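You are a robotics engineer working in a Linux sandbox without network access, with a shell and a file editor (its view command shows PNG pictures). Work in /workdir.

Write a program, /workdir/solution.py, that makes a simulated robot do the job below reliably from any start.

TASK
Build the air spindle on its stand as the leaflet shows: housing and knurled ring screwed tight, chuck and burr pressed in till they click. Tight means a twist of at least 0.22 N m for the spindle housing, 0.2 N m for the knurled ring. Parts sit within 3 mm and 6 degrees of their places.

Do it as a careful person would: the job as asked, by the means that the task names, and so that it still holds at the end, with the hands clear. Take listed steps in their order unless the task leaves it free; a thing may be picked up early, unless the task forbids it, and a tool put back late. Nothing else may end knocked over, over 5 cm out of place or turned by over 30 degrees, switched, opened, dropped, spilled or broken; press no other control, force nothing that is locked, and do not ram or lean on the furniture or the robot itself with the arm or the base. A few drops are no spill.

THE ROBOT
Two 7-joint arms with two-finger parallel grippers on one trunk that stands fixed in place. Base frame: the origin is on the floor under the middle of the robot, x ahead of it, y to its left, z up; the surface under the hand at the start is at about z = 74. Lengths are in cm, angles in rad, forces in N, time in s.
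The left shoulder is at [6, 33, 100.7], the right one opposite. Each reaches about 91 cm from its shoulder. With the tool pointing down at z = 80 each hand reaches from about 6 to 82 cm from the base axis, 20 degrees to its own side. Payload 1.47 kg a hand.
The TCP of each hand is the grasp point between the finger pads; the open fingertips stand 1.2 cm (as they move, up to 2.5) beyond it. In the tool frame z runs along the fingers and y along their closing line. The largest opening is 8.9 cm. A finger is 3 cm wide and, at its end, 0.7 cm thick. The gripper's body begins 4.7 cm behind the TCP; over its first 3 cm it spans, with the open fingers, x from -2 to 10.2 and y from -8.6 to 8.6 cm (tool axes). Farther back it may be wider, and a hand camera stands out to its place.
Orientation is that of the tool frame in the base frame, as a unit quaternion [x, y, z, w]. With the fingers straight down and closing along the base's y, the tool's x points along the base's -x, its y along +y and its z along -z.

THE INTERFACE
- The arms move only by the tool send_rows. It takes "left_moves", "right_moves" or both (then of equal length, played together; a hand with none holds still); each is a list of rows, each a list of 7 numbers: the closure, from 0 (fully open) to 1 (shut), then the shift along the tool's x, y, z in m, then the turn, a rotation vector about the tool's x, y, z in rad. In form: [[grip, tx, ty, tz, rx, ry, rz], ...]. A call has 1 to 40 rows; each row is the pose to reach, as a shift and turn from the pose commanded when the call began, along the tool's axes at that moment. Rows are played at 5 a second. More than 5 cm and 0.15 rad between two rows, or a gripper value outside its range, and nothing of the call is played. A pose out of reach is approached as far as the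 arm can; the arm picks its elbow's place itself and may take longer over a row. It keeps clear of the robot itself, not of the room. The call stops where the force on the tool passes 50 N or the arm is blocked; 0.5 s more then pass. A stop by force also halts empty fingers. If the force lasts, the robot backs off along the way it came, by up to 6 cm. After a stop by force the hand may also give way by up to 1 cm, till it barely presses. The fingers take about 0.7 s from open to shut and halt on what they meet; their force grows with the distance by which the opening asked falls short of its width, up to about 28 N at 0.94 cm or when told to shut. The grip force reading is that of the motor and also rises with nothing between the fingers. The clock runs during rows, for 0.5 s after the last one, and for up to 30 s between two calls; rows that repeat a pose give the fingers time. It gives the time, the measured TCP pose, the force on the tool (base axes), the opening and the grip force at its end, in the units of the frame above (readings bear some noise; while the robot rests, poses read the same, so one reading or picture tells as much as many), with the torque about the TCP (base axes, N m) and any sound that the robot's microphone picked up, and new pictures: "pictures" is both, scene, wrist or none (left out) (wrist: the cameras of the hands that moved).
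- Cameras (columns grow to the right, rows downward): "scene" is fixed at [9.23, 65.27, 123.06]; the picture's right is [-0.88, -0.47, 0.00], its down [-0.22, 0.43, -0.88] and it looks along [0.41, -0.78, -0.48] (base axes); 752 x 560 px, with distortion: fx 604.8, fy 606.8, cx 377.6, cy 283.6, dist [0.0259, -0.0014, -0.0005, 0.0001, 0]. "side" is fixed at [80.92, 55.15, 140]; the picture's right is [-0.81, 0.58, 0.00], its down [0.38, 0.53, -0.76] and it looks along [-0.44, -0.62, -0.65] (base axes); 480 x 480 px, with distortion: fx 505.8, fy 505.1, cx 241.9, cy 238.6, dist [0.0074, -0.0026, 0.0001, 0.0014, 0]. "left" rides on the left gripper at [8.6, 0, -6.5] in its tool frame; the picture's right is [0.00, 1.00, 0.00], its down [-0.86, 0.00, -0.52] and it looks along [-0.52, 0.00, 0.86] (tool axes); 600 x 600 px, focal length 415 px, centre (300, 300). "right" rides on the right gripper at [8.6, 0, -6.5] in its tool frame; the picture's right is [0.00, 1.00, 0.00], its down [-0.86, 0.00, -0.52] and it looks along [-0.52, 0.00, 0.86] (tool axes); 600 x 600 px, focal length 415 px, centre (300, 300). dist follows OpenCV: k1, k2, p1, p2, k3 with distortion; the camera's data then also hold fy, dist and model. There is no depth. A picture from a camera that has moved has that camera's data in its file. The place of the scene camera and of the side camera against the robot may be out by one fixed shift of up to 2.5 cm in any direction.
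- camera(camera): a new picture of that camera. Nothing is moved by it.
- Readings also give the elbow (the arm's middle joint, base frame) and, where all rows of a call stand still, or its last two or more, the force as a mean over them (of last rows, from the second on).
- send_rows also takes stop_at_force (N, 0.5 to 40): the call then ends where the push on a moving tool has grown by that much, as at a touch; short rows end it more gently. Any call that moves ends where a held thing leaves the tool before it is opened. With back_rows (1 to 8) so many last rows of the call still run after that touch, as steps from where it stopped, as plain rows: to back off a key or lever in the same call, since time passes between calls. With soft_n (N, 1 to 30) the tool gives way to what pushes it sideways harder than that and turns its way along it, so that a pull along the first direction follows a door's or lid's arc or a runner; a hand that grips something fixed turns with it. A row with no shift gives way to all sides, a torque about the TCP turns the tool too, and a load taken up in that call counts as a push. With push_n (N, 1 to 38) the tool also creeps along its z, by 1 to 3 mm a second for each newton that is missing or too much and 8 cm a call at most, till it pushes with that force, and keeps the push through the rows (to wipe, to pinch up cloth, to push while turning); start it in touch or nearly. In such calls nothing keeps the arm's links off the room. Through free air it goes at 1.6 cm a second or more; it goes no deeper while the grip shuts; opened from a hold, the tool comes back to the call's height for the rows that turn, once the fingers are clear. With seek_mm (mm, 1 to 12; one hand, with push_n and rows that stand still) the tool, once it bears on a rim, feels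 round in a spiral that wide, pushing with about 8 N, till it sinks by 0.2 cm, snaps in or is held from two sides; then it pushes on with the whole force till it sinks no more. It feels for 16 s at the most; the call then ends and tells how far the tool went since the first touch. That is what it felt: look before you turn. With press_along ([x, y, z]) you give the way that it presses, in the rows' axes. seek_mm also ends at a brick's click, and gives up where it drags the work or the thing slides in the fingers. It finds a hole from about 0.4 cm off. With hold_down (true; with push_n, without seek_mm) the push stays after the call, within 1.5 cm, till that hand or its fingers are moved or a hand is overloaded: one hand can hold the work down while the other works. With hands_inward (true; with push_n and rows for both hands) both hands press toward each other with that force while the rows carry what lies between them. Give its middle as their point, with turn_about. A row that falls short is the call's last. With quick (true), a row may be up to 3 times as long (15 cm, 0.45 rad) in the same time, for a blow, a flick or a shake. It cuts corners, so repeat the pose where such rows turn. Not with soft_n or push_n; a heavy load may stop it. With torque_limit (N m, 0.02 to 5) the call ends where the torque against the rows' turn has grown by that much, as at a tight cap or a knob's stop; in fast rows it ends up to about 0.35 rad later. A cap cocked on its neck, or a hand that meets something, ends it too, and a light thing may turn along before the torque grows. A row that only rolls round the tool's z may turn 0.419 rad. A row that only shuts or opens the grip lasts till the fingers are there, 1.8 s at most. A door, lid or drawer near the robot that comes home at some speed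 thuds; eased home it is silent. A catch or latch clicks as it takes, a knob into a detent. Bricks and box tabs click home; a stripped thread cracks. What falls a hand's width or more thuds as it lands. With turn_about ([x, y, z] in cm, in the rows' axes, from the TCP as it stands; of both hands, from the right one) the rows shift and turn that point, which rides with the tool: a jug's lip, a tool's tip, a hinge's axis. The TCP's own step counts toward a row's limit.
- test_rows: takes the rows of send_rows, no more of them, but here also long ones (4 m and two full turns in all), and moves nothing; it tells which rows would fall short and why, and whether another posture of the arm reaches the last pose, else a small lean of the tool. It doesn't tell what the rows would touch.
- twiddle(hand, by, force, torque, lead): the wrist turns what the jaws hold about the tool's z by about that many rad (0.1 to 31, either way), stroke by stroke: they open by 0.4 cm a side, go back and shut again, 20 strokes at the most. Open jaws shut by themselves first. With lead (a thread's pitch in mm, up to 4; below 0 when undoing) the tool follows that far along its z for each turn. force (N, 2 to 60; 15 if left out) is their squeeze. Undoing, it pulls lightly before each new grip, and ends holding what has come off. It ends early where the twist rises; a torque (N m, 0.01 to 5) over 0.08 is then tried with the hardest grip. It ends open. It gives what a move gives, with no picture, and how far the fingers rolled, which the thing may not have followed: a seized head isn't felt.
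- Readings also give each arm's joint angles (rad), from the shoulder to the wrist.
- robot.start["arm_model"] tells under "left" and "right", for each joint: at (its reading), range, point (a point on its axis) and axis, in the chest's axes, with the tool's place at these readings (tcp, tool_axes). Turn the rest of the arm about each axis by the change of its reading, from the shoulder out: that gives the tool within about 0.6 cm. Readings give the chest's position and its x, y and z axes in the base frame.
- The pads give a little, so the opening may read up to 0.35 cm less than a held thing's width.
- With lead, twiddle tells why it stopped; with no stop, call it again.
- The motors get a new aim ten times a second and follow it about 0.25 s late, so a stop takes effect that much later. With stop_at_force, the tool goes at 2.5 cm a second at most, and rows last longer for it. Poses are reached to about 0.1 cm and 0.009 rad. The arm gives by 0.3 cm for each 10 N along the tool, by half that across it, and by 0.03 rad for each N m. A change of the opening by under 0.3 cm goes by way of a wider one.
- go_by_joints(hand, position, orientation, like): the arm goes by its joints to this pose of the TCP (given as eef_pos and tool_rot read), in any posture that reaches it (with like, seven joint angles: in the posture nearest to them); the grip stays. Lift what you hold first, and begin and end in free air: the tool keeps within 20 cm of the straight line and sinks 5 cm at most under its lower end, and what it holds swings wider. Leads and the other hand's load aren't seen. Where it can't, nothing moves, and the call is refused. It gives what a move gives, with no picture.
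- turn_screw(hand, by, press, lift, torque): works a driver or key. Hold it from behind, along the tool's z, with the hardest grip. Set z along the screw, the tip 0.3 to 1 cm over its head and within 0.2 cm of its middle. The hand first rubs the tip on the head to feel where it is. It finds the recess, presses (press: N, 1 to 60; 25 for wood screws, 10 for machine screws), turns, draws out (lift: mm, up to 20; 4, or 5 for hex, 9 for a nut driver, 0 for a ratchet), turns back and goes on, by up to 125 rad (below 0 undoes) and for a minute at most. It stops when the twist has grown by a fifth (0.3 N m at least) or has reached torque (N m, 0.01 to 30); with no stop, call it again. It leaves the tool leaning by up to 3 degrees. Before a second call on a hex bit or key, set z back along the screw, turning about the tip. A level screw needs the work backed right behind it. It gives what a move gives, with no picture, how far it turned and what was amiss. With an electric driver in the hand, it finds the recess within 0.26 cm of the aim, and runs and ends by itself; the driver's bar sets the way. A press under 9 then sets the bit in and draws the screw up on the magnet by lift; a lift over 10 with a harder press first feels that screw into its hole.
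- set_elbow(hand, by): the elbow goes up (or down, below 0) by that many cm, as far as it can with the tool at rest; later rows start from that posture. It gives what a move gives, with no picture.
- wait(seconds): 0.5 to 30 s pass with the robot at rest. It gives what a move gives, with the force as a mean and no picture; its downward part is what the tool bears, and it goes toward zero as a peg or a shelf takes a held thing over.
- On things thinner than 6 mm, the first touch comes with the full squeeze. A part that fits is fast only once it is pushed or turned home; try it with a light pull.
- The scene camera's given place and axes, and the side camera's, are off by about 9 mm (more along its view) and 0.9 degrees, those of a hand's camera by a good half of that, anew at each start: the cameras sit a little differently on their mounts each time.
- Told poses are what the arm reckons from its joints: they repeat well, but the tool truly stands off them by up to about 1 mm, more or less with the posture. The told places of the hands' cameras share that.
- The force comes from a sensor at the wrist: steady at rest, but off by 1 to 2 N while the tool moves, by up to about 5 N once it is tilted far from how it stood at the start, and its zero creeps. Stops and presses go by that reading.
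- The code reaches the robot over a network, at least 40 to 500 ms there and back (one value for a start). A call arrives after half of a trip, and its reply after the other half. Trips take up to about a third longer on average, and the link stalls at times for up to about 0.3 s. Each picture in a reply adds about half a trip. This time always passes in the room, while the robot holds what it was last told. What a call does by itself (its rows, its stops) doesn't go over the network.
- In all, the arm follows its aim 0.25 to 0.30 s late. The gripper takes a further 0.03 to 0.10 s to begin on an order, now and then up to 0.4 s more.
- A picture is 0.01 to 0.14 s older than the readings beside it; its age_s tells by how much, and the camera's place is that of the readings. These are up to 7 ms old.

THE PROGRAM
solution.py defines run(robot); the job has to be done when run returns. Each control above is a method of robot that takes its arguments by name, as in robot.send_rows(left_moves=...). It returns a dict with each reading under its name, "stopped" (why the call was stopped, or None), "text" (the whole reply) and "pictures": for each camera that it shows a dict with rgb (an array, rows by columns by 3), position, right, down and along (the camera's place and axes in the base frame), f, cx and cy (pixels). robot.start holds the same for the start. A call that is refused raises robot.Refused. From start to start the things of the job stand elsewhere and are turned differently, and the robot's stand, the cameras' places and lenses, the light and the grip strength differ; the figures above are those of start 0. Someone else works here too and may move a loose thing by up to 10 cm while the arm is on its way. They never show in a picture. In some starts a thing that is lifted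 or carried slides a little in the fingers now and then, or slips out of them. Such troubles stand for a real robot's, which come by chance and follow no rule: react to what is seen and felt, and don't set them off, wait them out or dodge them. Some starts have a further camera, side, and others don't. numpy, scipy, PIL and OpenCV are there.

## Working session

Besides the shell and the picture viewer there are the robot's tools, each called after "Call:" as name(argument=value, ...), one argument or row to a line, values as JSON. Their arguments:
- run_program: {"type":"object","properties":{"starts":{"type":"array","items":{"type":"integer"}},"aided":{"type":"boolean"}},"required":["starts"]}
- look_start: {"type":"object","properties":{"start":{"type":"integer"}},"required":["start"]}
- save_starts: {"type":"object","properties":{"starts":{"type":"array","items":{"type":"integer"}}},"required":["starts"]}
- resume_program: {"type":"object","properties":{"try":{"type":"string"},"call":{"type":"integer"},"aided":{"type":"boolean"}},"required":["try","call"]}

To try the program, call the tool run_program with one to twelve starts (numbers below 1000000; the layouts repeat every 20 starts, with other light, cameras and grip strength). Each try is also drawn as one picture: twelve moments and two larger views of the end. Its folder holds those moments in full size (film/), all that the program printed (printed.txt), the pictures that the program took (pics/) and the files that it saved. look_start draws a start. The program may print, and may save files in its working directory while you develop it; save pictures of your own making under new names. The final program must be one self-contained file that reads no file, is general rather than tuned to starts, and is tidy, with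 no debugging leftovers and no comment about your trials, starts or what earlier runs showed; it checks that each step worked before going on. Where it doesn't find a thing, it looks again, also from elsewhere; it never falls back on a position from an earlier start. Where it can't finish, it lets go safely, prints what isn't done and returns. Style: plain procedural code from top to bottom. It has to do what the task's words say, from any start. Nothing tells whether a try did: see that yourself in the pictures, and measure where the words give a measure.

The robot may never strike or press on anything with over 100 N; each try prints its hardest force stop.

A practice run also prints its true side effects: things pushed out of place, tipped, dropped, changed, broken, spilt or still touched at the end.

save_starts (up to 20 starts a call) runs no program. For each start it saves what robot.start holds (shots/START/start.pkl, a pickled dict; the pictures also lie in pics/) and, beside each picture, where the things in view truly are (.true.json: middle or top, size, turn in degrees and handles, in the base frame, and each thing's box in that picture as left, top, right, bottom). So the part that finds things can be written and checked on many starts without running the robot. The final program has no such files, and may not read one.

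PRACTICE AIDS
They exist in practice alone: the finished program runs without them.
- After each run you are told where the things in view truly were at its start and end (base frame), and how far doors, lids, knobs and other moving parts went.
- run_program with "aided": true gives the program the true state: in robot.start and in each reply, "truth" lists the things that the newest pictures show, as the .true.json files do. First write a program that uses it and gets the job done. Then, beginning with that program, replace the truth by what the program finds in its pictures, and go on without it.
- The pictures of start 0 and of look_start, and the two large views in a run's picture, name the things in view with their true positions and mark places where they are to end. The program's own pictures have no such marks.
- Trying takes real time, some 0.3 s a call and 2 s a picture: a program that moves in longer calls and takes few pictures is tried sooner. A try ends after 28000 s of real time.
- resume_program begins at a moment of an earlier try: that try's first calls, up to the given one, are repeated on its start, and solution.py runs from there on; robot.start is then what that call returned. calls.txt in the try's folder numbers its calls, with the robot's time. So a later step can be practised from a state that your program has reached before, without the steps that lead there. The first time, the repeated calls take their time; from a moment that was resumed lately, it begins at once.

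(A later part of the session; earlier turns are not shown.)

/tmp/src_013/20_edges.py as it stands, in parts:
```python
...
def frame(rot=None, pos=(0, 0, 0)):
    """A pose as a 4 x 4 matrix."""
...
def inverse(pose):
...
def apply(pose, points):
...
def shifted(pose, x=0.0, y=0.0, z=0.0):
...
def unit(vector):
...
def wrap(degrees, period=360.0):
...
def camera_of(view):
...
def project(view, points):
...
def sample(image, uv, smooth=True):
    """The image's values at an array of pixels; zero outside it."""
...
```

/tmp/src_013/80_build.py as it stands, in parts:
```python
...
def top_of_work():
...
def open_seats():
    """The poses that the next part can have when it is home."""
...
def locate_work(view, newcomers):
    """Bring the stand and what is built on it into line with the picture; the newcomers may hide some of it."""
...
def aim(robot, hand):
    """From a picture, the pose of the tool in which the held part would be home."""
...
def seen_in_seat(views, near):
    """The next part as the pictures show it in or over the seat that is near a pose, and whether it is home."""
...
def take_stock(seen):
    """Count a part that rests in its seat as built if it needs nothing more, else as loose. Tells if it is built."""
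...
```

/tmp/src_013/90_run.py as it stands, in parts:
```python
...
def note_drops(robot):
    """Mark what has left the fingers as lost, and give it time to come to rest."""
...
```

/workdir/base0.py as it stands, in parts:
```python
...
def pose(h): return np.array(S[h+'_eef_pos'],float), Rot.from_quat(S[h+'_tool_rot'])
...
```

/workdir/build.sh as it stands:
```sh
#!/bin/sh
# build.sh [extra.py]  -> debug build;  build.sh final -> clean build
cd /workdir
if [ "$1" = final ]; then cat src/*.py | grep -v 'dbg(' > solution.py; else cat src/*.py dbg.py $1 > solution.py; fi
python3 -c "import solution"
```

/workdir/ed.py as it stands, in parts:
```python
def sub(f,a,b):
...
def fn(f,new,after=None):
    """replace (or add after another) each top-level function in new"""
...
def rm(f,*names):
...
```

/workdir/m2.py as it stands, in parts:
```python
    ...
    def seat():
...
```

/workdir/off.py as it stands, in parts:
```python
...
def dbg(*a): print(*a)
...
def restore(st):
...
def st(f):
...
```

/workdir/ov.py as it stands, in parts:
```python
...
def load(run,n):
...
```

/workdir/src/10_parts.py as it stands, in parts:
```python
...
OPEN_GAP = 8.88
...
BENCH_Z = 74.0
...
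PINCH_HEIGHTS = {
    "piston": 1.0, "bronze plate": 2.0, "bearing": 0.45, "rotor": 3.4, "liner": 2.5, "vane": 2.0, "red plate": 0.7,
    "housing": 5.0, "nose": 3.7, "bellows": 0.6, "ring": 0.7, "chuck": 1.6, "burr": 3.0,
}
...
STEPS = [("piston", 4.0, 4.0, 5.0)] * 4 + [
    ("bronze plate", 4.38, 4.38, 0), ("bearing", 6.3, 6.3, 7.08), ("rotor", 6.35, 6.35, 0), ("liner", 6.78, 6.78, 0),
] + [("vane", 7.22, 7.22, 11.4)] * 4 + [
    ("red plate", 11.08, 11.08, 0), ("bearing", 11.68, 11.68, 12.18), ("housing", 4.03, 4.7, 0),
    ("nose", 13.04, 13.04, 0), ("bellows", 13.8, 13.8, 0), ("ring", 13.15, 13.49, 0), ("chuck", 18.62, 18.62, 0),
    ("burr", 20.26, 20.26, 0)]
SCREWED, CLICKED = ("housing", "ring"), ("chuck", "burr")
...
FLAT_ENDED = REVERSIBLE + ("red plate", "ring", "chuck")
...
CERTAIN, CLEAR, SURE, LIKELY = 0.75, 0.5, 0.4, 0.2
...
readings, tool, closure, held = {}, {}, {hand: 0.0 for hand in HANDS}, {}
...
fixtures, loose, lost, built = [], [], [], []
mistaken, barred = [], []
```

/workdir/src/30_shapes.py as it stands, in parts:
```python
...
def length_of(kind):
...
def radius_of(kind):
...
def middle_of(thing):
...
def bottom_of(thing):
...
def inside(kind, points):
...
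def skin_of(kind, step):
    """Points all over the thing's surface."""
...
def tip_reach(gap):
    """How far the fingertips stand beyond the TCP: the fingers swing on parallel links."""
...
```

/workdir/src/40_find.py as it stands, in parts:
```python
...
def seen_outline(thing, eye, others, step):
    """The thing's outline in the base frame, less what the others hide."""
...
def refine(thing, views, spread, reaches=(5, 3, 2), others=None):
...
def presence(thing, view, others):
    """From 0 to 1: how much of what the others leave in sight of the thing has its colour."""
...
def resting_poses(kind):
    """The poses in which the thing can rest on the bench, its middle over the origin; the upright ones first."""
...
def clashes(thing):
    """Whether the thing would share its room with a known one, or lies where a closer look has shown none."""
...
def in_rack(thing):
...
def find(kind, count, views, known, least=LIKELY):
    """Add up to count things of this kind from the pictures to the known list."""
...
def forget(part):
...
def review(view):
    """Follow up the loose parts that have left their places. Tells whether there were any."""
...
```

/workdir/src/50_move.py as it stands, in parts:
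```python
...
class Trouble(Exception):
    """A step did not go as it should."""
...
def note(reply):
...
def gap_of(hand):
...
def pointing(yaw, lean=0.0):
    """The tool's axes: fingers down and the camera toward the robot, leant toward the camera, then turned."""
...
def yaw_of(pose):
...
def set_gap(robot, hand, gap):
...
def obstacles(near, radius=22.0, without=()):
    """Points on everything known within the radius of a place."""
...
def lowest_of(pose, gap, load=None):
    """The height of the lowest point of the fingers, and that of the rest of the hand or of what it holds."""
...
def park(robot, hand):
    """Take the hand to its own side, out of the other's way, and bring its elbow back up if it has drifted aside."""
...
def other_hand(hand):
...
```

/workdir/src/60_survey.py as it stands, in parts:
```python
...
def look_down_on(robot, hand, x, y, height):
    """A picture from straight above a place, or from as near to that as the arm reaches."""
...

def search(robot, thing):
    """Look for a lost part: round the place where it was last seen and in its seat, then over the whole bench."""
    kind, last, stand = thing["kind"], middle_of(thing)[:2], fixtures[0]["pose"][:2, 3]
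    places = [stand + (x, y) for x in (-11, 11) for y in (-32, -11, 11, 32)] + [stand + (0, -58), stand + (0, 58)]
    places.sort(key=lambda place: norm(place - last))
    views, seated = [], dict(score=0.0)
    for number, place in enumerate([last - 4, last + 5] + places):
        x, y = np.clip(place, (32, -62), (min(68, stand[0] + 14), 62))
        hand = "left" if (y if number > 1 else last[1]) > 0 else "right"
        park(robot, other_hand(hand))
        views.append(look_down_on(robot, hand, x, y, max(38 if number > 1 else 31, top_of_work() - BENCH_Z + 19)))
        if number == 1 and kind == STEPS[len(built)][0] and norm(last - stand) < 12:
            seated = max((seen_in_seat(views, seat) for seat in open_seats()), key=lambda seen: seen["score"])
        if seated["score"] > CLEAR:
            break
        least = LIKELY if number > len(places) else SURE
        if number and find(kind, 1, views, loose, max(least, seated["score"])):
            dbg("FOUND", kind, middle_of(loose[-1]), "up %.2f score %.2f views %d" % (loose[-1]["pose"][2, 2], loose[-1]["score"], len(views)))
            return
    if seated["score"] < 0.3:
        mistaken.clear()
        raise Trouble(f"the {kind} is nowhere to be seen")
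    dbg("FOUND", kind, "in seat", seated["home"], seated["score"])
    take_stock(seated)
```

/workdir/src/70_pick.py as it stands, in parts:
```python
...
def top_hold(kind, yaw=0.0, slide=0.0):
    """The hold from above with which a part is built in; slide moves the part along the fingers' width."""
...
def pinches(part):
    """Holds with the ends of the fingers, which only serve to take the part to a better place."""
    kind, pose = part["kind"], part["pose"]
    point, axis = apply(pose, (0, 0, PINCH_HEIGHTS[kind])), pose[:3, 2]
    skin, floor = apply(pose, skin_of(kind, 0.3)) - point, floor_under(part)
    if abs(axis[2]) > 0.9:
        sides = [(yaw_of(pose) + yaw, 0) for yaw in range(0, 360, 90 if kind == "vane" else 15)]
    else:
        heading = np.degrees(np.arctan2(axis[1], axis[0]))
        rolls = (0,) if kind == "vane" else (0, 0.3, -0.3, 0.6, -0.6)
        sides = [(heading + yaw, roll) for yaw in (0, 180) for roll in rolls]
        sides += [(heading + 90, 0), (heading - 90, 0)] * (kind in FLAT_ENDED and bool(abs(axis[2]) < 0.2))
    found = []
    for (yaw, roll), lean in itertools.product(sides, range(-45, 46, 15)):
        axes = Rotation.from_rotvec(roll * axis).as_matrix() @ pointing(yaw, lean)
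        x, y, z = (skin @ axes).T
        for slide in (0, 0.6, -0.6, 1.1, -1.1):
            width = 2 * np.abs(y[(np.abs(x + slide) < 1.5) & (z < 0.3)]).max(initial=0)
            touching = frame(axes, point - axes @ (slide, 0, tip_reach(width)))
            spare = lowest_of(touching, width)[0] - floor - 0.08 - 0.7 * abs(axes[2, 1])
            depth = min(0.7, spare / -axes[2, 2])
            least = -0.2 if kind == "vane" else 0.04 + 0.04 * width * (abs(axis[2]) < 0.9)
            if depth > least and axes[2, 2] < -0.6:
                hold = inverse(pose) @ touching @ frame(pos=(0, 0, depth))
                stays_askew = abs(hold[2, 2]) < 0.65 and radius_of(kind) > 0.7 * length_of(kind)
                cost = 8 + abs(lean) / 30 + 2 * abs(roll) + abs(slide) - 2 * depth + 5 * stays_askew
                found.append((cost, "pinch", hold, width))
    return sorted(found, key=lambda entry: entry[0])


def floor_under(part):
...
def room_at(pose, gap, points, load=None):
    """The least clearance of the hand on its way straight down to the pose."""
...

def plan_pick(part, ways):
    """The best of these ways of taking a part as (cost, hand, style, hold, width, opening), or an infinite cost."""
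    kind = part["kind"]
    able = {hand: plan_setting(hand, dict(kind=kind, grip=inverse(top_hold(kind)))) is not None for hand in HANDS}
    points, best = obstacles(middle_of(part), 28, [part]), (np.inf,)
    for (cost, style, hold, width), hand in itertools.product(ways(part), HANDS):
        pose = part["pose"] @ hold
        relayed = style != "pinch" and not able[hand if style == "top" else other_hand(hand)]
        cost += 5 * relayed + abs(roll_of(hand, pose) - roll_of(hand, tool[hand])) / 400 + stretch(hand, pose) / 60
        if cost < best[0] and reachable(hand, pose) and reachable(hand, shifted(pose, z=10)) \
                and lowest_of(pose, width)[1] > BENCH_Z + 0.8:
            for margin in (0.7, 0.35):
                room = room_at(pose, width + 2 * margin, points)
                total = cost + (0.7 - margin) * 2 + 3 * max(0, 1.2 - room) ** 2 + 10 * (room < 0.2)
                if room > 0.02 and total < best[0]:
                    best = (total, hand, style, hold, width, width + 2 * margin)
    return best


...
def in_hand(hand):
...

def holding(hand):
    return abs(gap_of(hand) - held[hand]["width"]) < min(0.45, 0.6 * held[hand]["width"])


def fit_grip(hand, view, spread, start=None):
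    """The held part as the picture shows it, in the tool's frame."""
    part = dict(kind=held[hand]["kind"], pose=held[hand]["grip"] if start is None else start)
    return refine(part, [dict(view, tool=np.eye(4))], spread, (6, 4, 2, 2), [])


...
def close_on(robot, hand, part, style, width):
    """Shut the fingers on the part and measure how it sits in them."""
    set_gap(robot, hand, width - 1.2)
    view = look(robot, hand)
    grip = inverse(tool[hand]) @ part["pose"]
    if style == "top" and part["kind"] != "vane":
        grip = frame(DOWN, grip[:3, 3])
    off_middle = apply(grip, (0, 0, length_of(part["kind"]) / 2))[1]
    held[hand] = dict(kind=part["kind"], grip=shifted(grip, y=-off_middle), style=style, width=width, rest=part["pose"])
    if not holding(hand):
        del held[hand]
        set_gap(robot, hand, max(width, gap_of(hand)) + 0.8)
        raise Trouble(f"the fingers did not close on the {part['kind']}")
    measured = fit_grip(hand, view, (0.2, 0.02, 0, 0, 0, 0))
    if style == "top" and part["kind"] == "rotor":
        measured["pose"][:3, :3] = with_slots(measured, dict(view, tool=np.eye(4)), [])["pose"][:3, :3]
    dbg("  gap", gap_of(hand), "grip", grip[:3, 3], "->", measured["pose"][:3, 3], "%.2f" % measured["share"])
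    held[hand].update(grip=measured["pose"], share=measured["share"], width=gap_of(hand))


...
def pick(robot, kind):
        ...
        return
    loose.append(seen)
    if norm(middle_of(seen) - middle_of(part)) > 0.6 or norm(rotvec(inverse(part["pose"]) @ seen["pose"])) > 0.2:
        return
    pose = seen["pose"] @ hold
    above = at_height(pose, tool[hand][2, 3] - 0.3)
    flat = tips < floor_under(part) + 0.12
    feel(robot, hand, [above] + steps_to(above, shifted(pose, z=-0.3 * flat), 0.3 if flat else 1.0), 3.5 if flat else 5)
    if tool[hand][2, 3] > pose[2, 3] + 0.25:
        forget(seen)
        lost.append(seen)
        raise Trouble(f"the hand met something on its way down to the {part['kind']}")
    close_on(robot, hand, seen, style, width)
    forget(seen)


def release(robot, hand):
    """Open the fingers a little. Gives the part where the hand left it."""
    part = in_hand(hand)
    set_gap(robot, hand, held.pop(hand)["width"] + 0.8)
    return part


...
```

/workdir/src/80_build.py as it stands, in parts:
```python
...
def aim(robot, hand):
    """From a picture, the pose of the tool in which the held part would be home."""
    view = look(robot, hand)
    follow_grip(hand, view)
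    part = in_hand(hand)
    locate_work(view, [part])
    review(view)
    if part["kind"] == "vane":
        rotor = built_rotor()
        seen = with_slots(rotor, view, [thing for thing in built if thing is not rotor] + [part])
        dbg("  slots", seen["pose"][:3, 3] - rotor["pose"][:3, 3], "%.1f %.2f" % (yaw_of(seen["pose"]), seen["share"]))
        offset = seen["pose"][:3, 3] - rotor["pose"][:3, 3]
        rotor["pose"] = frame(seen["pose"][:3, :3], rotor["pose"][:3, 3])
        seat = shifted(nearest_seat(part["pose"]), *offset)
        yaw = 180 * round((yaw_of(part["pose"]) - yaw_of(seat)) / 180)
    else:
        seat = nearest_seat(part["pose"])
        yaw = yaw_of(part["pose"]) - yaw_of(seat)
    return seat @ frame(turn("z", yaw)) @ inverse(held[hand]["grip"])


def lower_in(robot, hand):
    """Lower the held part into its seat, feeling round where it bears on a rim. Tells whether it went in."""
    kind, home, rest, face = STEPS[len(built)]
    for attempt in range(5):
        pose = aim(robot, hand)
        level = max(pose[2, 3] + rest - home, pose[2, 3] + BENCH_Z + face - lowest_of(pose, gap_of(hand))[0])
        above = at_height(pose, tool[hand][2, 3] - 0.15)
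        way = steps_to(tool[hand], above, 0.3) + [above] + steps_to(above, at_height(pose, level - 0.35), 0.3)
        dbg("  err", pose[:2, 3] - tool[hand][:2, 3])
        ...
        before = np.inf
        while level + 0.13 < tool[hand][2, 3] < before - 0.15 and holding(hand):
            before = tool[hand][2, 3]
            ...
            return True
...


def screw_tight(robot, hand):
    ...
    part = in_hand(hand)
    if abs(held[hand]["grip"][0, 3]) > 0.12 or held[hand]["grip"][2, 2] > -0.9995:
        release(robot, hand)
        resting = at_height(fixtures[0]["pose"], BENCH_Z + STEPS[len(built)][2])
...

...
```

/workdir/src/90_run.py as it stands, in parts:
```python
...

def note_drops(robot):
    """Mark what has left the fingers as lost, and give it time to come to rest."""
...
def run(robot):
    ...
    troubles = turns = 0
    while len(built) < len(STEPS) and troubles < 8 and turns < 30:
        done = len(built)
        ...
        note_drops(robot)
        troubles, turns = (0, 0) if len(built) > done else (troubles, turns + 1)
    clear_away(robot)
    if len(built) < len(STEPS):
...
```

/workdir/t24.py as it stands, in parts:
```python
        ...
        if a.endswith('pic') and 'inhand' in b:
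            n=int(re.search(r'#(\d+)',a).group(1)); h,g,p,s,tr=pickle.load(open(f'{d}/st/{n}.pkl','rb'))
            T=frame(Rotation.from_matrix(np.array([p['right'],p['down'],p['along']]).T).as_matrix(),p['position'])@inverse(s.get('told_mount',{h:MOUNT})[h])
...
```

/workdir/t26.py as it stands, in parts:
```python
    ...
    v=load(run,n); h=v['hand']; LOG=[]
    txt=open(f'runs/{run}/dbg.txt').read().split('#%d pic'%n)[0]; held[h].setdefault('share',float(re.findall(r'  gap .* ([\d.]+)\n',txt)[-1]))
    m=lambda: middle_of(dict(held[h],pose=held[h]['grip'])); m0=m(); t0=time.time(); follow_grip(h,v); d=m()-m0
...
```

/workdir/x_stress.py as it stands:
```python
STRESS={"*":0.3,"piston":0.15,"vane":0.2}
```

View /workdir/v/a.png

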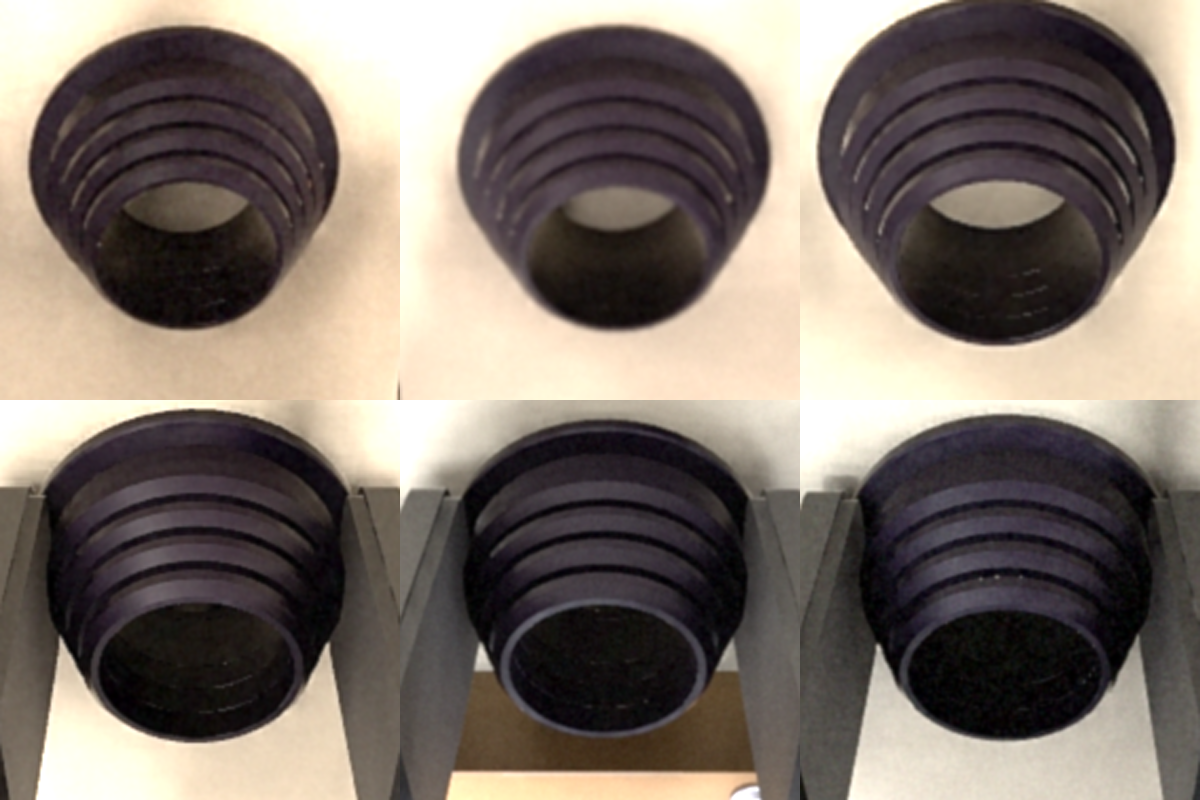

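```bash
cd /workdir && cat > t28.py <<'E'
import sys; A=sys.argv[1:]; sys.argv=['x']
from ov import *
import off,re,collections
off.dbg=lambda *a:None
S=collections.defaultdict(list)
for d in sorted(glob.glob('runs/01[23]_*')):
    L=open(d+'/dbg.txt').read().split('\n')
    for i,a in enumerate(L):
        if a.endswith('pic') and any(' work ' in b for b in L[i+1:i+3] if b.split()[:1]==a.split()[:1]):
            n=int(re.search(r'#(\d+)',a).group(1)); s=pickle.load(open(f'{d}/st/{n}.pkl','rb'))[3]
            if len(s['built'])<5: continue
            v=load(d[5:],n); h=v['hand']; mode='aim' if h in held else 'search' if v['gap']>8.5 else None
            if not mode: continue
            new=[in_hand(h)] if h in held else []
            locate_work(v,new); w=next(t for t in reversed(built) if t['kind']!='vane')
            others=fixtures+loose+[t for t in built if t is not w]+new
            eye=camera_of(v)[:3,3]; vis=sample(v['free'],project(v,seen_outline(w,eye,others,.12)[:,:3]),False).sum()
            r=refine(w,[v],(0.1,0.1,0.03,0,0,0),(4,3,2),others); p=presence(r,v,others)
            S[mode,len(built),w['kind']].append((round(r['share'],2),round(p,2),int(vis),d[9:].replace('start','')))
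for k in sorted(S): print(k,' '.join('%.2f/%.2f/%d(%s)'%x for x in sorted(S[k])[:5]),len(S[k]))
E
python3 t28.py
```

```text
('aim', 5, 'bronze plate') 0.58/1.00/301(4) 0.62/1.00/304(43) 0.63/1.00/305(2) 0.63/1.00/342(38) 0.67/1.00/300(17) 9
('aim', 6, 'bearing') 0.69/1.00/140(4) 0.70/1.00/127(17) 0.71/1.00/129(2) 0.73/0.47/125(13) 0.73/1.00/124(16) 7
('aim', 7, 'rotor') 0.51/0.41/183(29) 0.67/0.26/155(17) 0.68/0.25/158(4) 0.70/0.38/181(2) 0.71/0.32/163(43) 7
('aim', 8, 'liner') 0.65/0.82/472(2) 0.68/0.76/469(4) 0.72/0.70/472(16) 0.72/0.79/469(29) 0.74/0.81/470(43) 8
('aim', 9, 'liner') 0.51/0.79/470(43) 0.61/0.87/468(29) 0.65/0.73/470(16) 0.65/0.82/468(4) 0.65/0.85/469(2) 7
('aim', 10, 'liner') 0.53/0.88/470(4) 0.55/0.84/469(29) 0.63/0.87/469(43) 0.65/0.97/471(16) 0.66/0.89/467(13) 8
('aim', 11, 'liner') 0.55/0.84/480(16) 0.57/0.92/488(16) 0.68/0.98/469(17) 0.70/1.00/469(4) 0.72/1.00/469(29) 5
('aim', 12, 'liner') 0.52/0.85/338(16) 0.55/0.99/337(4) 0.56/0.90/340(2) 0.58/0.99/343(29) 0.64/0.91/341(11) 6
('aim', 13, 'red plate') 0.68/0.83/285(4) 0.69/0.92/295(29) 0.70/0.45/311(2) 0.71/0.82/296(16) 0.74/0.82/294(13) 6
('aim', 14, 'bearing') 0.00/0.00/27(2) 0.00/0.00/27(29) 0.00/0.00/29(13) 0.00/0.00/33(17) 0.00/0.00/35(4) 6
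('aim', 15, 'housing') 0.60/0.68/501(4) 0.63/0.64/534(11) 0.71/0.55/480(2) 3
('aim', 16, 'nose') 0.53/1.00/279(4) 0.58/0.98/285(2) 0.64/0.95/293(16) 0.71/1.00/292(11) 4
('aim', 17, 'bellows') 0.47/1.00/305(2) 0.50/1.00/312(4) 0.50/1.00/315(13) 3
('aim', 18, 'ring') 0.55/0.91/253(4) 0.70/0.71/252(13) 2
('aim', 19, 'chuck') 0.77/1.00/136(4) 0.78/1.00/140(13) 2
('search', 5, 'bronze plate') 0.70/1.00/481(43) 0.74/1.00/483(6) 0.79/1.00/482(16) 3
('search', 6, 'bearing') 0.23/0.00/231(29) 0.95/0.60/239(6) 2
('search', 7, 'rotor') 0.74/0.74/295(38) 0.76/0.72/294(16) 0.79/0.75/295(38) 0.79/0.80/296(43) 0.80/0.77/294(38) 9
('search', 9, 'liner') 0.77/1.00/480(43) 1
('search', 10, 'liner') 0.79/1.00/490(16) 1
('search', 11, 'liner') 0.65/0.80/474(11) 0.66/1.00/470(13) 0.71/0.93/470(13) 3
('search', 12, 'liner') 0.80/0.88/384(13) 0.84/1.00/482(13) 2
('search', 14, 'bearing') 0.92/0.71/211(13) 0.95/1.00/192(11) 2
('search', 15, 'housing') 0.65/0.40/697(13) 0.70/0.45/696(11) 2
('search', 16, 'nose') 0.83/0.95/390(17) 0.84/0.86/389(17) 0.86/0.84/390(17) 0.86/0.86/389(17) 4
('search', 17, 'bellows') 0.64/1.00/287(13) 1
```

```bash
cd /workdir && python3 - <<'E'
from ed import *
fn('80','''
def check_work(views, newcomers):
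    """Count as lost the parts that have been knocked off the work. Tells whether all are still there."""
    count = len(built)
    while built and built[-1]["kind"] not in SCREWED + CLICKED + ("piston",):
        top = next(thing for thing in reversed(built) if thing["kind"] != "vane")
        others = [thing for thing in fixtures + loose + built + newcomers if thing is not top]
        outlines = [project(view, seen_outline(top, camera_of(view)[:3, 3], others, 0.12)[:, :3]) for view in views]
        shares = [refine(top, [view], (0.2, 0.2, 0.03, 0, 0, 0), (6, 4, 2), others)["share"]
                  for view, outline in zip(views, outlines) if sample(view["free"], outline, False).sum() > 100]
        if max(shares, default=1) > 0.3:
            break
        dbg("GONE", built[-1]["kind"], "from the work", shares)
        lost.append(built.pop())
    return len(built) == count
''',after='locate_work')
sub('80','''    locate_work(view, [part])
    review(view)
''','''    locate_work(view, [part])
    review(view)
    if not check_work([view], [part]):
        raise Trouble("parts have come off the work")
''')
sub('80','''        pose = aim(robot, hand)
        level''','''        pose = aim(robot, hand)
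        if not attempt and bottom_of(in_hand(hand)) < top_of_work() + 0.4:
            raise Trouble(f"the {kind} has slid down in the fingers")
        level''')
sub('80','''    if abs(held[hand]["grip"][0, 3]) > 0.12 or held[hand]["grip"][2, 2] > -0.9995:
''','''    x, _, z = held[hand]["grip"][:3, 3] - inverse(top_hold(part["kind"]))[:3, 3]
    if abs(x) > 0.12 or abs(z) > 0.2 or held[hand]["grip"][2, 2] > -0.9995:
''')
fn('60','''
def search(robot, thing):
    """Look for a lost part: round the place where it was last seen and in its seat, then over the whole bench."""
    kind, stand = thing["kind"], fixtures[0]["pose"][:2, 3]
    at_work = norm(middle_of(thing)[:2] - stand) < 12
    last = (middle_of(thing)[:2] + 3 * at_work * stand) / (1 + 3 * at_work)
    places = [stand + (x, y) for x in (-11, 11) for y in (-32, -11, 11, 32)] + [stand + (0, -58), stand + (0, 58)]
    places.sort(key=lambda place: norm(place - last))
    views, seated = [], dict(score=0.0)
    for number, place in enumerate([last - 4, last + 5] + places):
        x, y = np.clip(place, (32, -62), (min(68, stand[0] + 14), 62))
        hand = "left" if (y if number > 1 else last[1]) > 0 else "right"
        park(robot, other_hand(hand))
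        views.append(look_down_on(robot, hand, x, y, max(38 if number > 1 else 31, top_of_work() - BENCH_Z + 19)))
        if number == 1 and at_work and kind == STEPS[len(built)][0]:
            seated = max((seen_in_seat(views, seat) for seat in open_seats()), key=lambda seen: seen["score"])
        if seated["score"] > CLEAR:
            break
        least = LIKELY if number > len(places) else SURE
        if number and find(kind, 1, views, loose, max(least, seated["score"])):
            dbg("FOUND", kind, middle_of(loose[-1]), "up %.2f score %.2f views %d" % (loose[-1]["pose"][2, 2], loose[-1]["score"], len(views)))
            check_work(views[:2 * at_work], [])
            return
    if seated["score"] < 0.3:
        mistaken.clear()
        raise Trouble(f"the {kind} is nowhere to be seen")
    dbg("FOUND", kind, "in seat", seated["home"], seated["score"])
    take_stock(seated)
''')
sub('70','for slide in (0, 0.6, -0.6, 1.1, -1.1):','for slide in (0, 0.6, -0.6, 1.0, -1.0, 1.3, -1.3):')
sub('70','def plan_pick(part, ways):','def plan_pick(part, ways, ignored=()):')
sub('70','obstacles(middle_of(part), 28, [part]), (np.inf,)','obstacles(middle_of(part), 28, [part, *ignored]), (np.inf,)')
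fn('70','''
def hemming_in(part):
    """The loose parts that would have to go for a hand to get at this one."""
    movable = [thing for thing in loose if thing is not part and not in_rack(thing)]
    cost, *plan = min((plan_pick(part, ways, movable) for ways in (holds, pinches)), key=lambda plan: plan[0])
    if cost == np.inf:
        return []
    _, _, hold, _, gap = plan
    return [thing for thing in movable
            if room_at(part["pose"] @ hold, gap, apply(thing["pose"], skin_of(thing["kind"], 0.45))) < 0.3]


def easiest(parts):
    """That one of the parts which is easiest to take, and the plan for it; None if none can be taken."""
    options = [((np.inf,), None)]
    for ways, enough in ((holds, 9), (pinches, np.inf)):
        options += [(plan_pick(part, ways), part) for part in parts]
        plan, part = min(options, key=lambda option: option[0][0])
        if plan[0] < enough:
            return part, plan
    return None


def choose_part(kind):
    """A loose part of this kind, or else a part that hems it in, and the plan for taking it."""
    parts = [thing for thing in loose if thing["kind"] == kind]
    if choice := easiest(parts) or easiest([thing for part in parts for thing in hemming_in(part)]):
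        return choice
    barred.clear()
    forget(parts[0])
    lost.append(parts[0])
    raise Trouble(f"no hand can get at the {kind}")
''',after='plan_pick')
sub('70','''    if tool[hand][2, 3] > pose[2, 3] + 0.25:
        forget(seen)
''','''    if tool[hand][2, 3] > pose[2, 3] + 0.25:
        barred.append((hand, pose))
        forget(seen)
''')
sub('90','''        troubles, turns = (0, 0) if len(built) > done else (troubles, turns + 1)
''','''        turns += 1
        if len(built) > done:
            troubles = turns = 0
            barred.clear()
''')
sub('90','troubles < 8 and turns < 30:','troubles < 10 and turns < 45 and readings["time_s"] < 6000:')
E
grep -n 'def choose_part\|def hemming_in\|def easiest' src/70_pick.py; ./build.sh x_stress.py
cat > t29.py <<'E'
# Monte Carlo: fallen parts that roll till they touch something; can they be taken?
from off import *
import off,collections
rng=np.random.default_rng(int(sys.argv[1])); D=sorted(glob.glob('runs/01[23]_*/st/state_14.pkl')); C=collections.Counter(); T=time.time(); bad=[]
while time.time()-T<float(sys.argv[2]):
    f=D[rng.integers(len(D))]; st(f); k=int(rng.integers(len(STEPS)))
    for i in range(k+1):
        t=next(t for t in loose if t['kind']==STEPS[i][0]); seat=open_seats()[0]; forget(t)
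        if i<k: built.append(dict(kind=t['kind'],pose=seat))
    kind=t['kind']; R=resting_poses(kind); rest=R[rng.integers(len(R))] if rng.random()<.8 else R[-1]
    p=middle_of(t)[:2]+rng.random()*(seat[:2,3]-middle_of(t)[:2])+rng.normal(0,1.5,2); pts=obstacles(np.r_[p,0],45)
    from scipy.spatial import cKDTree; tree=cKDTree(pts)
    mk=lambda p:dict(kind=kind,pose=shifted(rest,*p,BENCH_Z),score=1)
    hit=lambda q:clashes(q) or tree.query(apply(q['pose'],skin_of(kind,.3)))[0].min()<.2 or any(inside(o['kind'],apply(inverse(o['pose'])@q['pose'],skin_of(kind,.3))).any() for o in fixtures)
    if hit(mk(p)): continue
    d=unit(np.cross(rest[:3,2],(0,0,1))[:2]*rng.choice([-1,1])+rng.normal(0,.1,2)); touch=False
    for s in range(int(min(25,rng.exponential(3 if kind=='vane' or abs(rest[2,2])>.9 else 9))*20)):
        if hit(mk(p+d*.05)): touch=True; break
        p=p+d*.05
    if p[0]<fixtures[0]['pose'][0,3]-22.5: C['off']+=1; continue
    part=mk(p); loose[:]=[x for x in loose if x['kind']!=kind]+[part]; t0=time.time()
    try: q,pl=choose_part(kind); r=pl[2]+('!' if pl[0]>14+6*(pl[2]=='pinch') else '') if q is part else 'clear'
    except Trouble: r='none'; loose.append(lost.pop())
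    C[r]+=1
    if r in('none','clear'):
        near=min((o for o in fixtures+loose+built if o is not part),key=lambda o:norm(apply(o['pose'],skin_of(o['kind'],1.0))-middle_of(part),axis=1).min())
        print(len(bad),r,f[5:16],kind,middle_of(part),rest[:3,2],near['kind'] if touch else '','%.1fs'%(time.time()-t0),flush=True); bad.append(pickle.dumps({k:globals()[k] for k in('fixtures','loose','built')}))
print(C); pickle.dump(bad,open('v/bad%s.pkl'%sys.argv[1],'wb'))
E
(python3 t29.py 1 280 > /tmp/a1 &  python3 t29.py 2 280 > /tmp/a2; wait); cat /tmp/a1 /tmp/a2
```

```text
97:def hemming_in(part):
108:def easiest(parts):
119:def choose_part(kind):Traceback (most recent call last):
  File "/workdir/t29.py", line 8, in <module>
    t=next(t for t in loose if t['kind']==STEPS[i][0]); seat=open_seats()[0]; forget(t)
StopIteration
Traceback (most recent call last):
  File "/workdir/t29.py", line 8, in <module>
    t=next(t for t in loose if t['kind']==STEPS[i][0]); seat=open_seats()[0]; forget(t)
StopIteration
```

```bash
cd /workdir && sed -i "s/; C=collections.Counter()/; D=[f for f in D if len(pickle.load(open(f,'rb'))['loose'])==20]; C=collections.Counter()/" t29.py && python3 - <<'E'
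import glob,pickle
for f in sorted(glob.glob('/workdir/runs/01[23]_*/st/state_14.pkl')):
    s=pickle.load(open(f,'rb')); print(f[14:26],len(s['loose']),[t['kind'] for t in s['lost']],end='; ')
E
(python3 t29.py 1 280 > /tmp/a1 &  python3 t29.py 2 280 > /tmp/a2; wait); cat /tmp/a1 /tmp/a2 | sed 's/  */ /g'
```

```text
012_start15/ 20 []; 012_start2/s 20 []; 012_start3/s 20 []; 012_start4/s 20 []; 013_start11/ 20 []; 013_start13/ 20 []; 013_start14/ 20 []; 013_start16/ 20 []; 013_start17/ 20 []; 013_start20/ 20 []; 013_start29/ 19 ['piston']; 013_start38/ 20 []; 013_start41/ 20 []; 013_start43/ 20 []; 013_start55/ 20 []; 013_start6/s 20 []; 0 clear 013_start41 piston [59.31 7.79 74.44] [-0.87 0.5 0. ] liner 0.6s
1 none 013_start16 piston [57.89 6.38 74.44] [0.87 0.5 0. ] stand 0.7s
2 clear 013_start17 piston [46.56 21.46 74.44] [0.97 0.26 0. ] housing 0.4s
3 clear 013_start13 vane [40.43 -7.48 74.49] [-0.98 0.17 0. ] stand 2.0s
4 none 013_start20 piston [66.56 3.66 74.44] [0.5 0.87 0. ] leaflet 0.8s
5 none 012_start15 burr [ 69.79 -12.91 74.49] [-1. 0. 0.09] stand 0.6s
6 clear 013_start41 vane [40.98 -3.36 74.49] [-0.17 0.98 0. ] long rack 1.0s
7 none 013_start55 piston [71.54 -5.32 74.44] [-0.97 0.26 0. ] stand 0.5s
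8 clear 012_start2/ piston [52.49 13.75 74.44] [-0.26 0.97 0. ] rotor 2.0s
9 none 013_start14 nose [ 37.07 -24.62 75.43] [-0.26 0.96 -0.12] long rack 0.9s
10 none 013_start16 burr [ 51.08 -15.98 74.49] [0. 1. 0.09] long rack 0.4s
11 none 012_start15 burr [ 68.96 -13.85 74.49] [ 0.86 -0.5 0.09] stand 0.6s
12 clear 013_start41 bronze plate [59.06 11.91 75.67] [0.65 0.37 0.66] liner 1.5s
13 clear 013_start38 piston [ 61.15 -16.66 74.44] [0.26 0.97 0. ] short rack 0.6s
14 none 013_start6/ burr [53.76 -8.2 74.49] [ 0.96 -0.26 0.09] stand 1.2s
Counter({'foot': 185, 'pinch': 129, 'top': 113, 'pinch!': 12, 'none': 8, 'clear': 7, 'foot!': 5, 'off': 2})
0 clear 012_start4/ piston [45.08 8.44 74.44] [0.87 0.5 0. ] 0.5s
1 clear 013_start11 bronze plate [53.29 16.08 75.67] [ 0.72 -0.19 0.66] housing 0.9s
2 none 013_start14 burr [ 48.79 -13.12 74.49] [ 0.96 -0.26 0.09] stand 1.3s
3 clear 013_start17 piston [38.61 5.08 74.44] [-0.26 0.97 0. ] bronze plate 0.8s
4 none 013_start11 piston [61.1 -4.78 74.44] [0. 1. 0.] stand 0.6s
5 none 013_start13 rotor [ 54.68 -10.75 75.69] [ 0.97 -0.26 0. ] short rack 1.7s
6 none 013_start55 piston [56.05 11.27 74.44] [0.26 0.97 0. ] long rack 0.5s
7 clear 013_start41 vane [44.99 -5.56 74.49] [0.34 0.94 0. ] ring 0.5s
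8 none 013_start41 piston [56.16 6.31 74.44] [-0.26 0.97 0. ] stand 0.8s
9 none 013_start16 rotor [ 70.97 -25.71 75.69] [ 0.97 -0.26 0. ] 0.8s
10 clear 012_start15 piston [74.87 -2.17 74.44] [-0.71 0.71 0. ] 0.6s
11 none 013_start55 rotor [ 69.76 -20.48 75.69] [0.26 0.97 0. ] short rack 0.6s
12 none 012_start3/ piston [78.75 7.16 74.44] [-0.26 0.97 0. ] leaflet 0.4s
13 clear 012_start15 piston [50.82 -1.6 74.44] [0.87 0.5 0. ] liner 0.4s
14 none 013_start55 piston [56.3 16.74 74.44] [0.5 0.87 0. ] long rack 0.4s
15 clear 013_start55 piston [ 62.53 -19.26 74.44] [0.87 0.5 0. ] rotor 0.4s
16 clear 013_start16 piston [57.63 16.42 74.44] [-0.97 0.26 0. ] liner 0.4s
17 clear 013_start14 piston [39.57 -2.45 74.44] [-0.26 0.97 0. ] stand 2.2s
18 clear 013_start13 piston [38.54 1.38 74.44] [-0.87 0.5 0. ] 0.7s
19 clear 012_start4/ piston [54.96 14.08 74.44] [0.26 0.97 0. ] liner 0.4s
20 clear 013_start17 piston [45. 22.75 74.44] [1. 0. 0.] housing 0.4s
21 none 013_start55 piston [56.32 11.81 74.44] [0.71 0.71 0. ] long rack 0.5s
22 clear 013_start38 piston [39.02 4.99 74.44] [-0.5 0.87 0. ] long rack 0.6s
23 none 013_start16 piston [58.47 -7.78 74.44] [-0.97 0.26 0. ] stand 0.8s
24 none 013_start55 piston [71.5 -3.88 74.44] [-0.97 0.26 0. ] stand 0.3s
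25 none 013_start16 piston [99.44 9.57 74.44] [0.5 0.87 0. ] 0.2s
26 clear 013_start55 piston [77.57 -2.89 74.44] [0.5 0.87 0. ] bronze plate 0.5s
Counter({'foot': 197, 'pinch': 148, 'top': 137, 'clear': 14, 'none': 13, 'pinch!': 12, 'off': 3})
```

```bash
cd /workdir && python3 - <<'E'
from ed import *
fn('70','''
def pinches_at(part, height, sides, extra):
    """Holds with the ends of the fingers at a height of the part; each side is a heading and a roll about its axis."""
    kind, pose = part["kind"], part["pose"]
    point, axis = apply(pose, (0, 0, height)), pose[:3, 2]
    skin, floor = apply(pose, skin_of(kind, 0.3)) - point, floor_under(part)
    found = []
    for (yaw, roll), lean in itertools.product(sides, range(-45, 46, 15)):
        axes = Rotation.from_rotvec(roll * axis).as_matrix() @ pointing(yaw, lean)
        x, y, z = (skin @ axes).T
        for slide in (0, 0.6, -0.6, 1.0, -1.0, 1.3, -1.3):
            across = y[(np.abs(x + slide) < 1.5) & (z < 0.3)]
            if axes[2, 2] > -0.6 or not len(across) or np.ptp(across) > 7.4:
                continue
            width = np.ptp(across)
            touching = frame(axes, point + axes @ (-slide, across.min() + width / 2, -tip_reach(width)))
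            spare = lowest_of(touching, width)[0] - floor - 0.08 - 0.7 * abs(axes[2, 1])
            depth = min(0.7, spare / -axes[2, 2])
            if depth > (-0.2 if kind == "vane" else 0.04 + 0.04 * width * (abs(axis[2]) < 0.9)):
                hold = inverse(pose) @ touching @ frame(pos=(0, 0, depth))
                stays_askew = abs(hold[2, 2]) < 0.65 and radius_of(kind) > 0.7 * length_of(kind)
                cost = 8 + extra + abs(lean) / 30 + 2 * abs(roll) + 1.3 * slide ** 2 - 2 * depth + 5 * stays_askew
                found.append((cost, "pinch", hold, width))
    return found


def pinches(part):
    """Holds that only serve to take the part to a better place."""
    kind, axis = part["kind"], part["pose"][:3, 2]
    if abs(axis[2]) > 0.9:
        sides = [(yaw_of(part["pose"]) + yaw, 0) for yaw in range(0, 360, 90 if kind == "vane" else 15)]
    else:
        heading = np.degrees(np.arctan2(axis[1], axis[0]))
        rolls = (0,) if kind == "vane" else (0, 0.3, -0.3, 0.6, -0.6)
        sides = [(heading + yaw, roll) for yaw in (0, 180) for roll in rolls]
        sides += [(heading + 90, 0), (heading - 90, 0)] * (kind in FLAT_ENDED and bool(abs(axis[2]) < 0.2))
    return sorted(pinches_at(part, PINCH_HEIGHTS[kind], sides, 0), key=lambda entry: entry[0])


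def slant_pinches(part):
    """Pinches from all sides and near the ends, for a part that lies against something."""
    heading, found = np.degrees(np.arctan2(part["pose"][1, 2], part["pose"][0, 2])), []
    for share, yaw in itertools.product((0.2, 0.5, 0.8), range(0, 360, 15)):
        extra = 6 + 5 * abs(share - 0.5) + abs(wrap(yaw, 180)) / 20
        found += pinches_at(part, share * length_of(part["kind"]), [(heading + yaw, 0)], extra)
    return sorted(found, key=lambda entry: entry[0])
''',after='holds')
sub('70','((holds, 9), (pinches, np.inf)):','((holds, 9), (pinches, 20), (slant_pinches, np.inf)):')
fn('70','''
def holding(hand):
    """Whether something keeps the fingers from shutting as far as they were told."""
    return gap_of(hand) > (1 - closure[hand]) * OPEN_GAP + min(0.25, 0.5 * held[hand]["width"])


def same_width(hand):
    return holding(hand) and abs(gap_of(hand) - held[hand]["width"]) < 0.45
''')
sub('70','''    set_gap(robot, hand, width - 1.2)
    view''','''    set_gap(robot, hand, 0 if style == "pinch" else width - 1.2)
    view''')
sub('70','''    if not holding(hand):
        del held[hand]''','''    if not (holding(hand) if style == "pinch" else same_width(hand)):
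        del held[hand]''')
sub('70','''    set_gap(robot, hand, held.pop(hand)["width"] + 0.8)''','''    set_gap(robot, hand, gap_of(hand) + 0.8)
    del held[hand]''')
sub('80','before - 0.15 and holding(hand):','before - 0.15 and same_width(hand):')
sub('80','''        if not holding(hand):
            raise Trouble(f"the {kind} has left the fingers")''','''        if not same_width(hand):
            raise Trouble(f"the {kind} has slipped")''')
fn('90','''
def note_slips(robot):
    """What has left the fingers is lost and gets time to come to rest; what has turned in them is to be put down."""
    for hand in list(held):
        if not holding(hand):
            dbg("DROPPED", held[hand]["kind"], tool[hand][:3, 3])
            lost.append(in_hand(hand))
            del held[hand]
            note(robot.wait(seconds=2))
        elif not same_width(hand):
            dbg("NOTE width changed", held[hand]["width"], gap_of(hand))
            held[hand].update(style="pinch", width=gap_of(hand))
''',after='note_drops')
rm('90','note_drops'); sub('90','note_drops(robot)','note_slips(robot)')
E
grep -n '^def ' src/70_pick.py | cut -d'(' -f1 | tr '\n' ' '
cat > t30.py <<'E'
from off import *
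for i,b in enumerate(pickle.load(open('v/bad%s.pkl'%sys.argv[1],'rb'))):
    st('runs/013_start41/st/state_14.pkl'); restore(pickle.loads(b)); part=loose[-1]; t0=time.time()
    try:
        q,pl=choose_part(part['kind']); P=q['pose']@pl[3]; r=(q is part,'%.1f'%pl[0],pl[2],'w %.1f gap %.1f'%pl[4:],'mid',apply(inverse(pl[3]),(0,0,length_of(q['kind'])/2))-(0,0,tip_reach(pl[4])),'axis',pl[3][2,:3])
    except Trouble: r=['NONE']
    print(i,part['kind'],middle_of(part)[:2],*r,'%.1fs'%(time.time()-t0),flush=True)
E
(python3 t30.py 1 > /tmp/a1 &  python3 t30.py 2 > /tmp/a2; wait); cat /tmp/a1 /tmp/a2 | sed 's/  */ /g'; grep -h -A2 'PICK vane' runs/013*/dbg.txt | grep -o 'l 1 .*gap.*\|r 1 .*gap.*' | awk '{print $NF}' | sort | uniq -c | tr '\n' ' '; grep -h -B3 'DROPPED \(vane\|piston\)' runs/01[23]*/dbg.txt | grep send_ro | grep -o 'gap [0-9.-]*' | tr '\n' ' '
```

```text
4:def top_hold 11:def holds 38:def pinches_at 63:def pinches 76:def slant_pinches 85:def floor_under 89:def room_at 95:def plan_pick 114:def hemming_in 125:def easiest 136:def choose_part 147:def in_hand 151:def holding 156:def same_width 160:def fit_grip 166:def slid_grips 175:def follow_grip 201:def close_on 221:def locate 240:def free_places 249:def plan_placing 272:def right_way_up 277:def turned_over 281:def pick 322:def release 330:def put_down 344:def hand_points 351:def plan_passing 369:def drawn_back 373:def passing_place 386:def pass_over 0 piston [59.31 7.79] True 18.0 pinch w 1.6 gap 3.0 mid [-1. -0.08 -0.36] axis [ 0.87 0.5 -0. ] 2.8s
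1 piston [57.89 6.38] True 20.1 pinch w 2.1 gap 3.5 mid [ 1.3 0.01 -0.36] axis [-0.5 -0.87 -0. ] 5.7s
2 piston [46.56 21.46] False 0.5 top w 6.0 gap 7.4 mid [0. 0. 0.71] axis [ 0. 0. -1.] 4.0s
3 vane [40.43 -7.48] True 33.2 pinch w 1.4 gap 2.8 mid [-1. 0.07 0.02] axis [-0.61 -0.5 -0.61] 18.8s
4 piston [66.56 3.66] True 21.7 pinch w 2.1 gap 3.5 mid [-1.3 -0.01 -0.36] axis [-0.5 0.87 -0. ] 1.5s
5 burr [ 69.79 -12.91] True 22.4 pinch w 1.4 gap 2.8 mid [-2.29 1.17 -0.41] axis [-0.7 0.7 -0.09] 6.5s
6 vane [40.98 -3.36] True 19.0 pinch w 0.3 gap 1.7 mid [-2.43 0. -0.41] axis [ 1. -0. -0.] 3.0s
7 piston [71.54 -5.32] True 21.8 pinch w 1.4 gap 2.8 mid [-1.3 -0.14 -0.3 ] axis [-0.84 -0.5 -0.22] 1.3s
8 piston [52.49 13.75] True 24.0 pinch w 2.0 gap 3.4 mid [-1.45 0.01 -0.36] axis [ 0.26 0.97 -0. ] 5.7s
9 nose [ 37.07 -24.62] True 18.0 pinch w 6.9 gap 8.3 mid [-0.6 -0.18 -0.7 ] axis [-0.26 -0.96 0.12] 3.1s
10 burr [ 51.08 -15.98] True 22.3 pinch w 4.5 gap 5.9 mid [ 1.3 0.12 -0.41] axis [ 0. 1. -0.09] 3.5s
11 burr [ 68.96 -13.85] True 18.8 pinch w 1.3 gap 2.7 mid [-2.21 0.51 -0.41] axis [ 0.86 -0.5 -0.09] 3.8s
12 bronze plate [59.06 11.91] True 19.7 pinch w 4.0 gap 5.4 mid [ 0. 0.3 -0.7] axis [-0.19 -0.72 -0.66] 6.1s
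13 piston [ 61.15 -16.66] False 0.9 top w 6.0 gap 7.4 mid [0. 0. 0.71] axis [ 0. 0. -1.] 4.1s
14 burr [53.76 -8.2 ] True 21.4 pinch w 1.5 gap 2.9 mid [-2.29 0.84 -0.41] axis [ 0.7 -0.7 -0.09] 17.5s
0 piston [45.08 8.44] True 22.6 pinch w 2.1 gap 3.5 mid [ 1.3 0.01 -0.37] axis [ 0.26 -0.97 -0. ] 5.7s
1 bronze plate [53.29 16.08] True 19.1 pinch w 4.6 gap 6.0 mid [-1.37 0.1 -0.04] axis [ 0.45 -0.37 -0.81] 5.2s
2 burr [ 48.79 -13.12] True 21.2 pinch w 1.5 gap 2.9 mid [-2.29 0.84 -0.41] axis [ 0.7 -0.7 -0.09] 13.4s
3 piston [38.61 5.08] False 1.0 top w 5.0 gap 6.4 mid [ 0. 0. -0.17] axis [ 0. 0. -1.] 6.1s
4 piston [61.1 -4.78] True 36.5 pinch w 2.0 gap 2.7 mid [ 1.45 0.01 -0.36] axis [-0.26 0.97 -0. ] 4.3s
5 rotor [ 54.68 -10.75] True 16.9 pinch w 6.6 gap 8.0 mid [-0. 0.01 -0.7 ] axis [-0.5 0.87 -0. ] 3.3s
6 piston [56.05 11.27] True 21.6 pinch w 2.1 gap 3.5 mid [ 1.3 -0.01 -0.36] axis [-0.26 0.97 -0. ] 3.1s
7 vane [44.99 -5.56] False 0.7 top w 5.9 gap 7.3 mid [ 0. 0. -0.39] axis [ 0. 0. -1.] 7.2s
8 piston [56.16 6.31] True 23.6 pinch w 1.6 gap 3.0 mid [ 1.59 0.23 -0.36] axis [ 0.5 0.87 -0. ] 6.5s
9 rotor [ 70.97 -25.71] True 15.7 pinch w 1.0 gap 2.4 mid [ 2.8 -0. -0.7] axis [-1. 0. -0.] 1.0s
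10 piston [74.87 -2.17] False 8.9 pinch w 4.9 gap 6.3 mid [-0.32 -0. -0.15] axis [ 0.5 -0. -0.87] 1.5s
11 rotor [ 69.76 -20.48] True 18.2 pinch w 7.3 gap 8.7 mid [ 0.6 -0. -0.7] axis [ 0.26 -0.97 -0. ] 2.5s
12 piston [78.75 7.16] True 36.4 pinch w 2.1 gap 3.5 mid [-1.3 0.01 -0.22] axis [-0.18 -0.97 -0.18] 0.7s
13 piston [50.82 -1.6 ] True 18.6 pinch w 2.0 gap 3.4 mid [-1. 0.01 -0.36] axis [-0.71 -0.71 -0. ] 1.8s
14 piston [56.3 16.74] True 20.3 pinch w 2.1 gap 3.5 mid [-1.3 0.01 -0.36] axis [ 0.5 -0.87 -0. ] 1.7s
15 piston [ 62.53 -19.26] True 20.8 pinch w 1.2 gap 2.6 mid [-1.8 -0.27 -0.36] axis [ 0.87 0.5 -0. ] 2.1s
16 piston [57.63 16.42] True 19.3 pinch w 2.0 gap 3.4 mid [ 1. -0.01 -0.36] axis [-0.71 0.71 -0. ] 1.6s
17 piston [39.57 -2.45] True 23.4 pinch w 1.6 gap 3.0 mid [-1.59 -0.26 -0.36] axis [ 0.5 0.87 -0. ] 6.8s
18 piston [38.54 1.38] True 17.3 pinch w 1.7 gap 3.1 mid [-0. -0.01 -0.36] axis [ 0.87 0.5 -0. ] 1.9s
19 piston [54.96 14.08] True 18.1 pinch w 2.0 gap 3.4 mid [ 1. 0.01 -0.36] axis [-0.71 -0.71 -0. ] 1.4s
20 piston [45. 22.75] False 0.5 top w 6.0 gap 7.4 mid [0. 0. 0.71] axis [ 0. 0. -1.] 4.5s
21 piston [56.32 11.81] True 19.2 pinch w 1.8 gap 3.2 mid [ 1.3 -0.11 -0.36] axis [-0.71 0.71 -0. ] 2.9s
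22 piston [39.02 4.99] True 29.1 pinch w 1.7 gap 3.1 mid [-0.6 -0.01 -0.36] axis [-0.87 0.5 -0. ] 5.7s
23 piston [58.47 -7.78] True 21.7 pinch w 2.1 gap 3.5 mid [ 1.3 0.01 -0.37] axis [ 0.26 -0.97 -0. ] 6.2s
24 piston [71.5 -3.88] NONE 2.6s
25 piston [99.44 9.57] NONE 1.0s
26 piston [77.57 -2.89] False 8.4 pinch w 4.9 gap 6.3 mid [-0.16 0. -0.09] axis [ 0.26 -0. -0.97] 1.7s
      7 0.27       1 0.28      10 0.29       2 0.31       4 0.32       1 0.96       1 0.99       1 3.77 gap 0.0 gap 0.0 gap 0.0 gap 0.0 gap 0.0 gap 0.0 gap 0.0 gap 0.0 gap 0.0 gap 0.0 gap 0.0 gap 0.0 gap 0.0 gap 0.0 gap 0.0 
```

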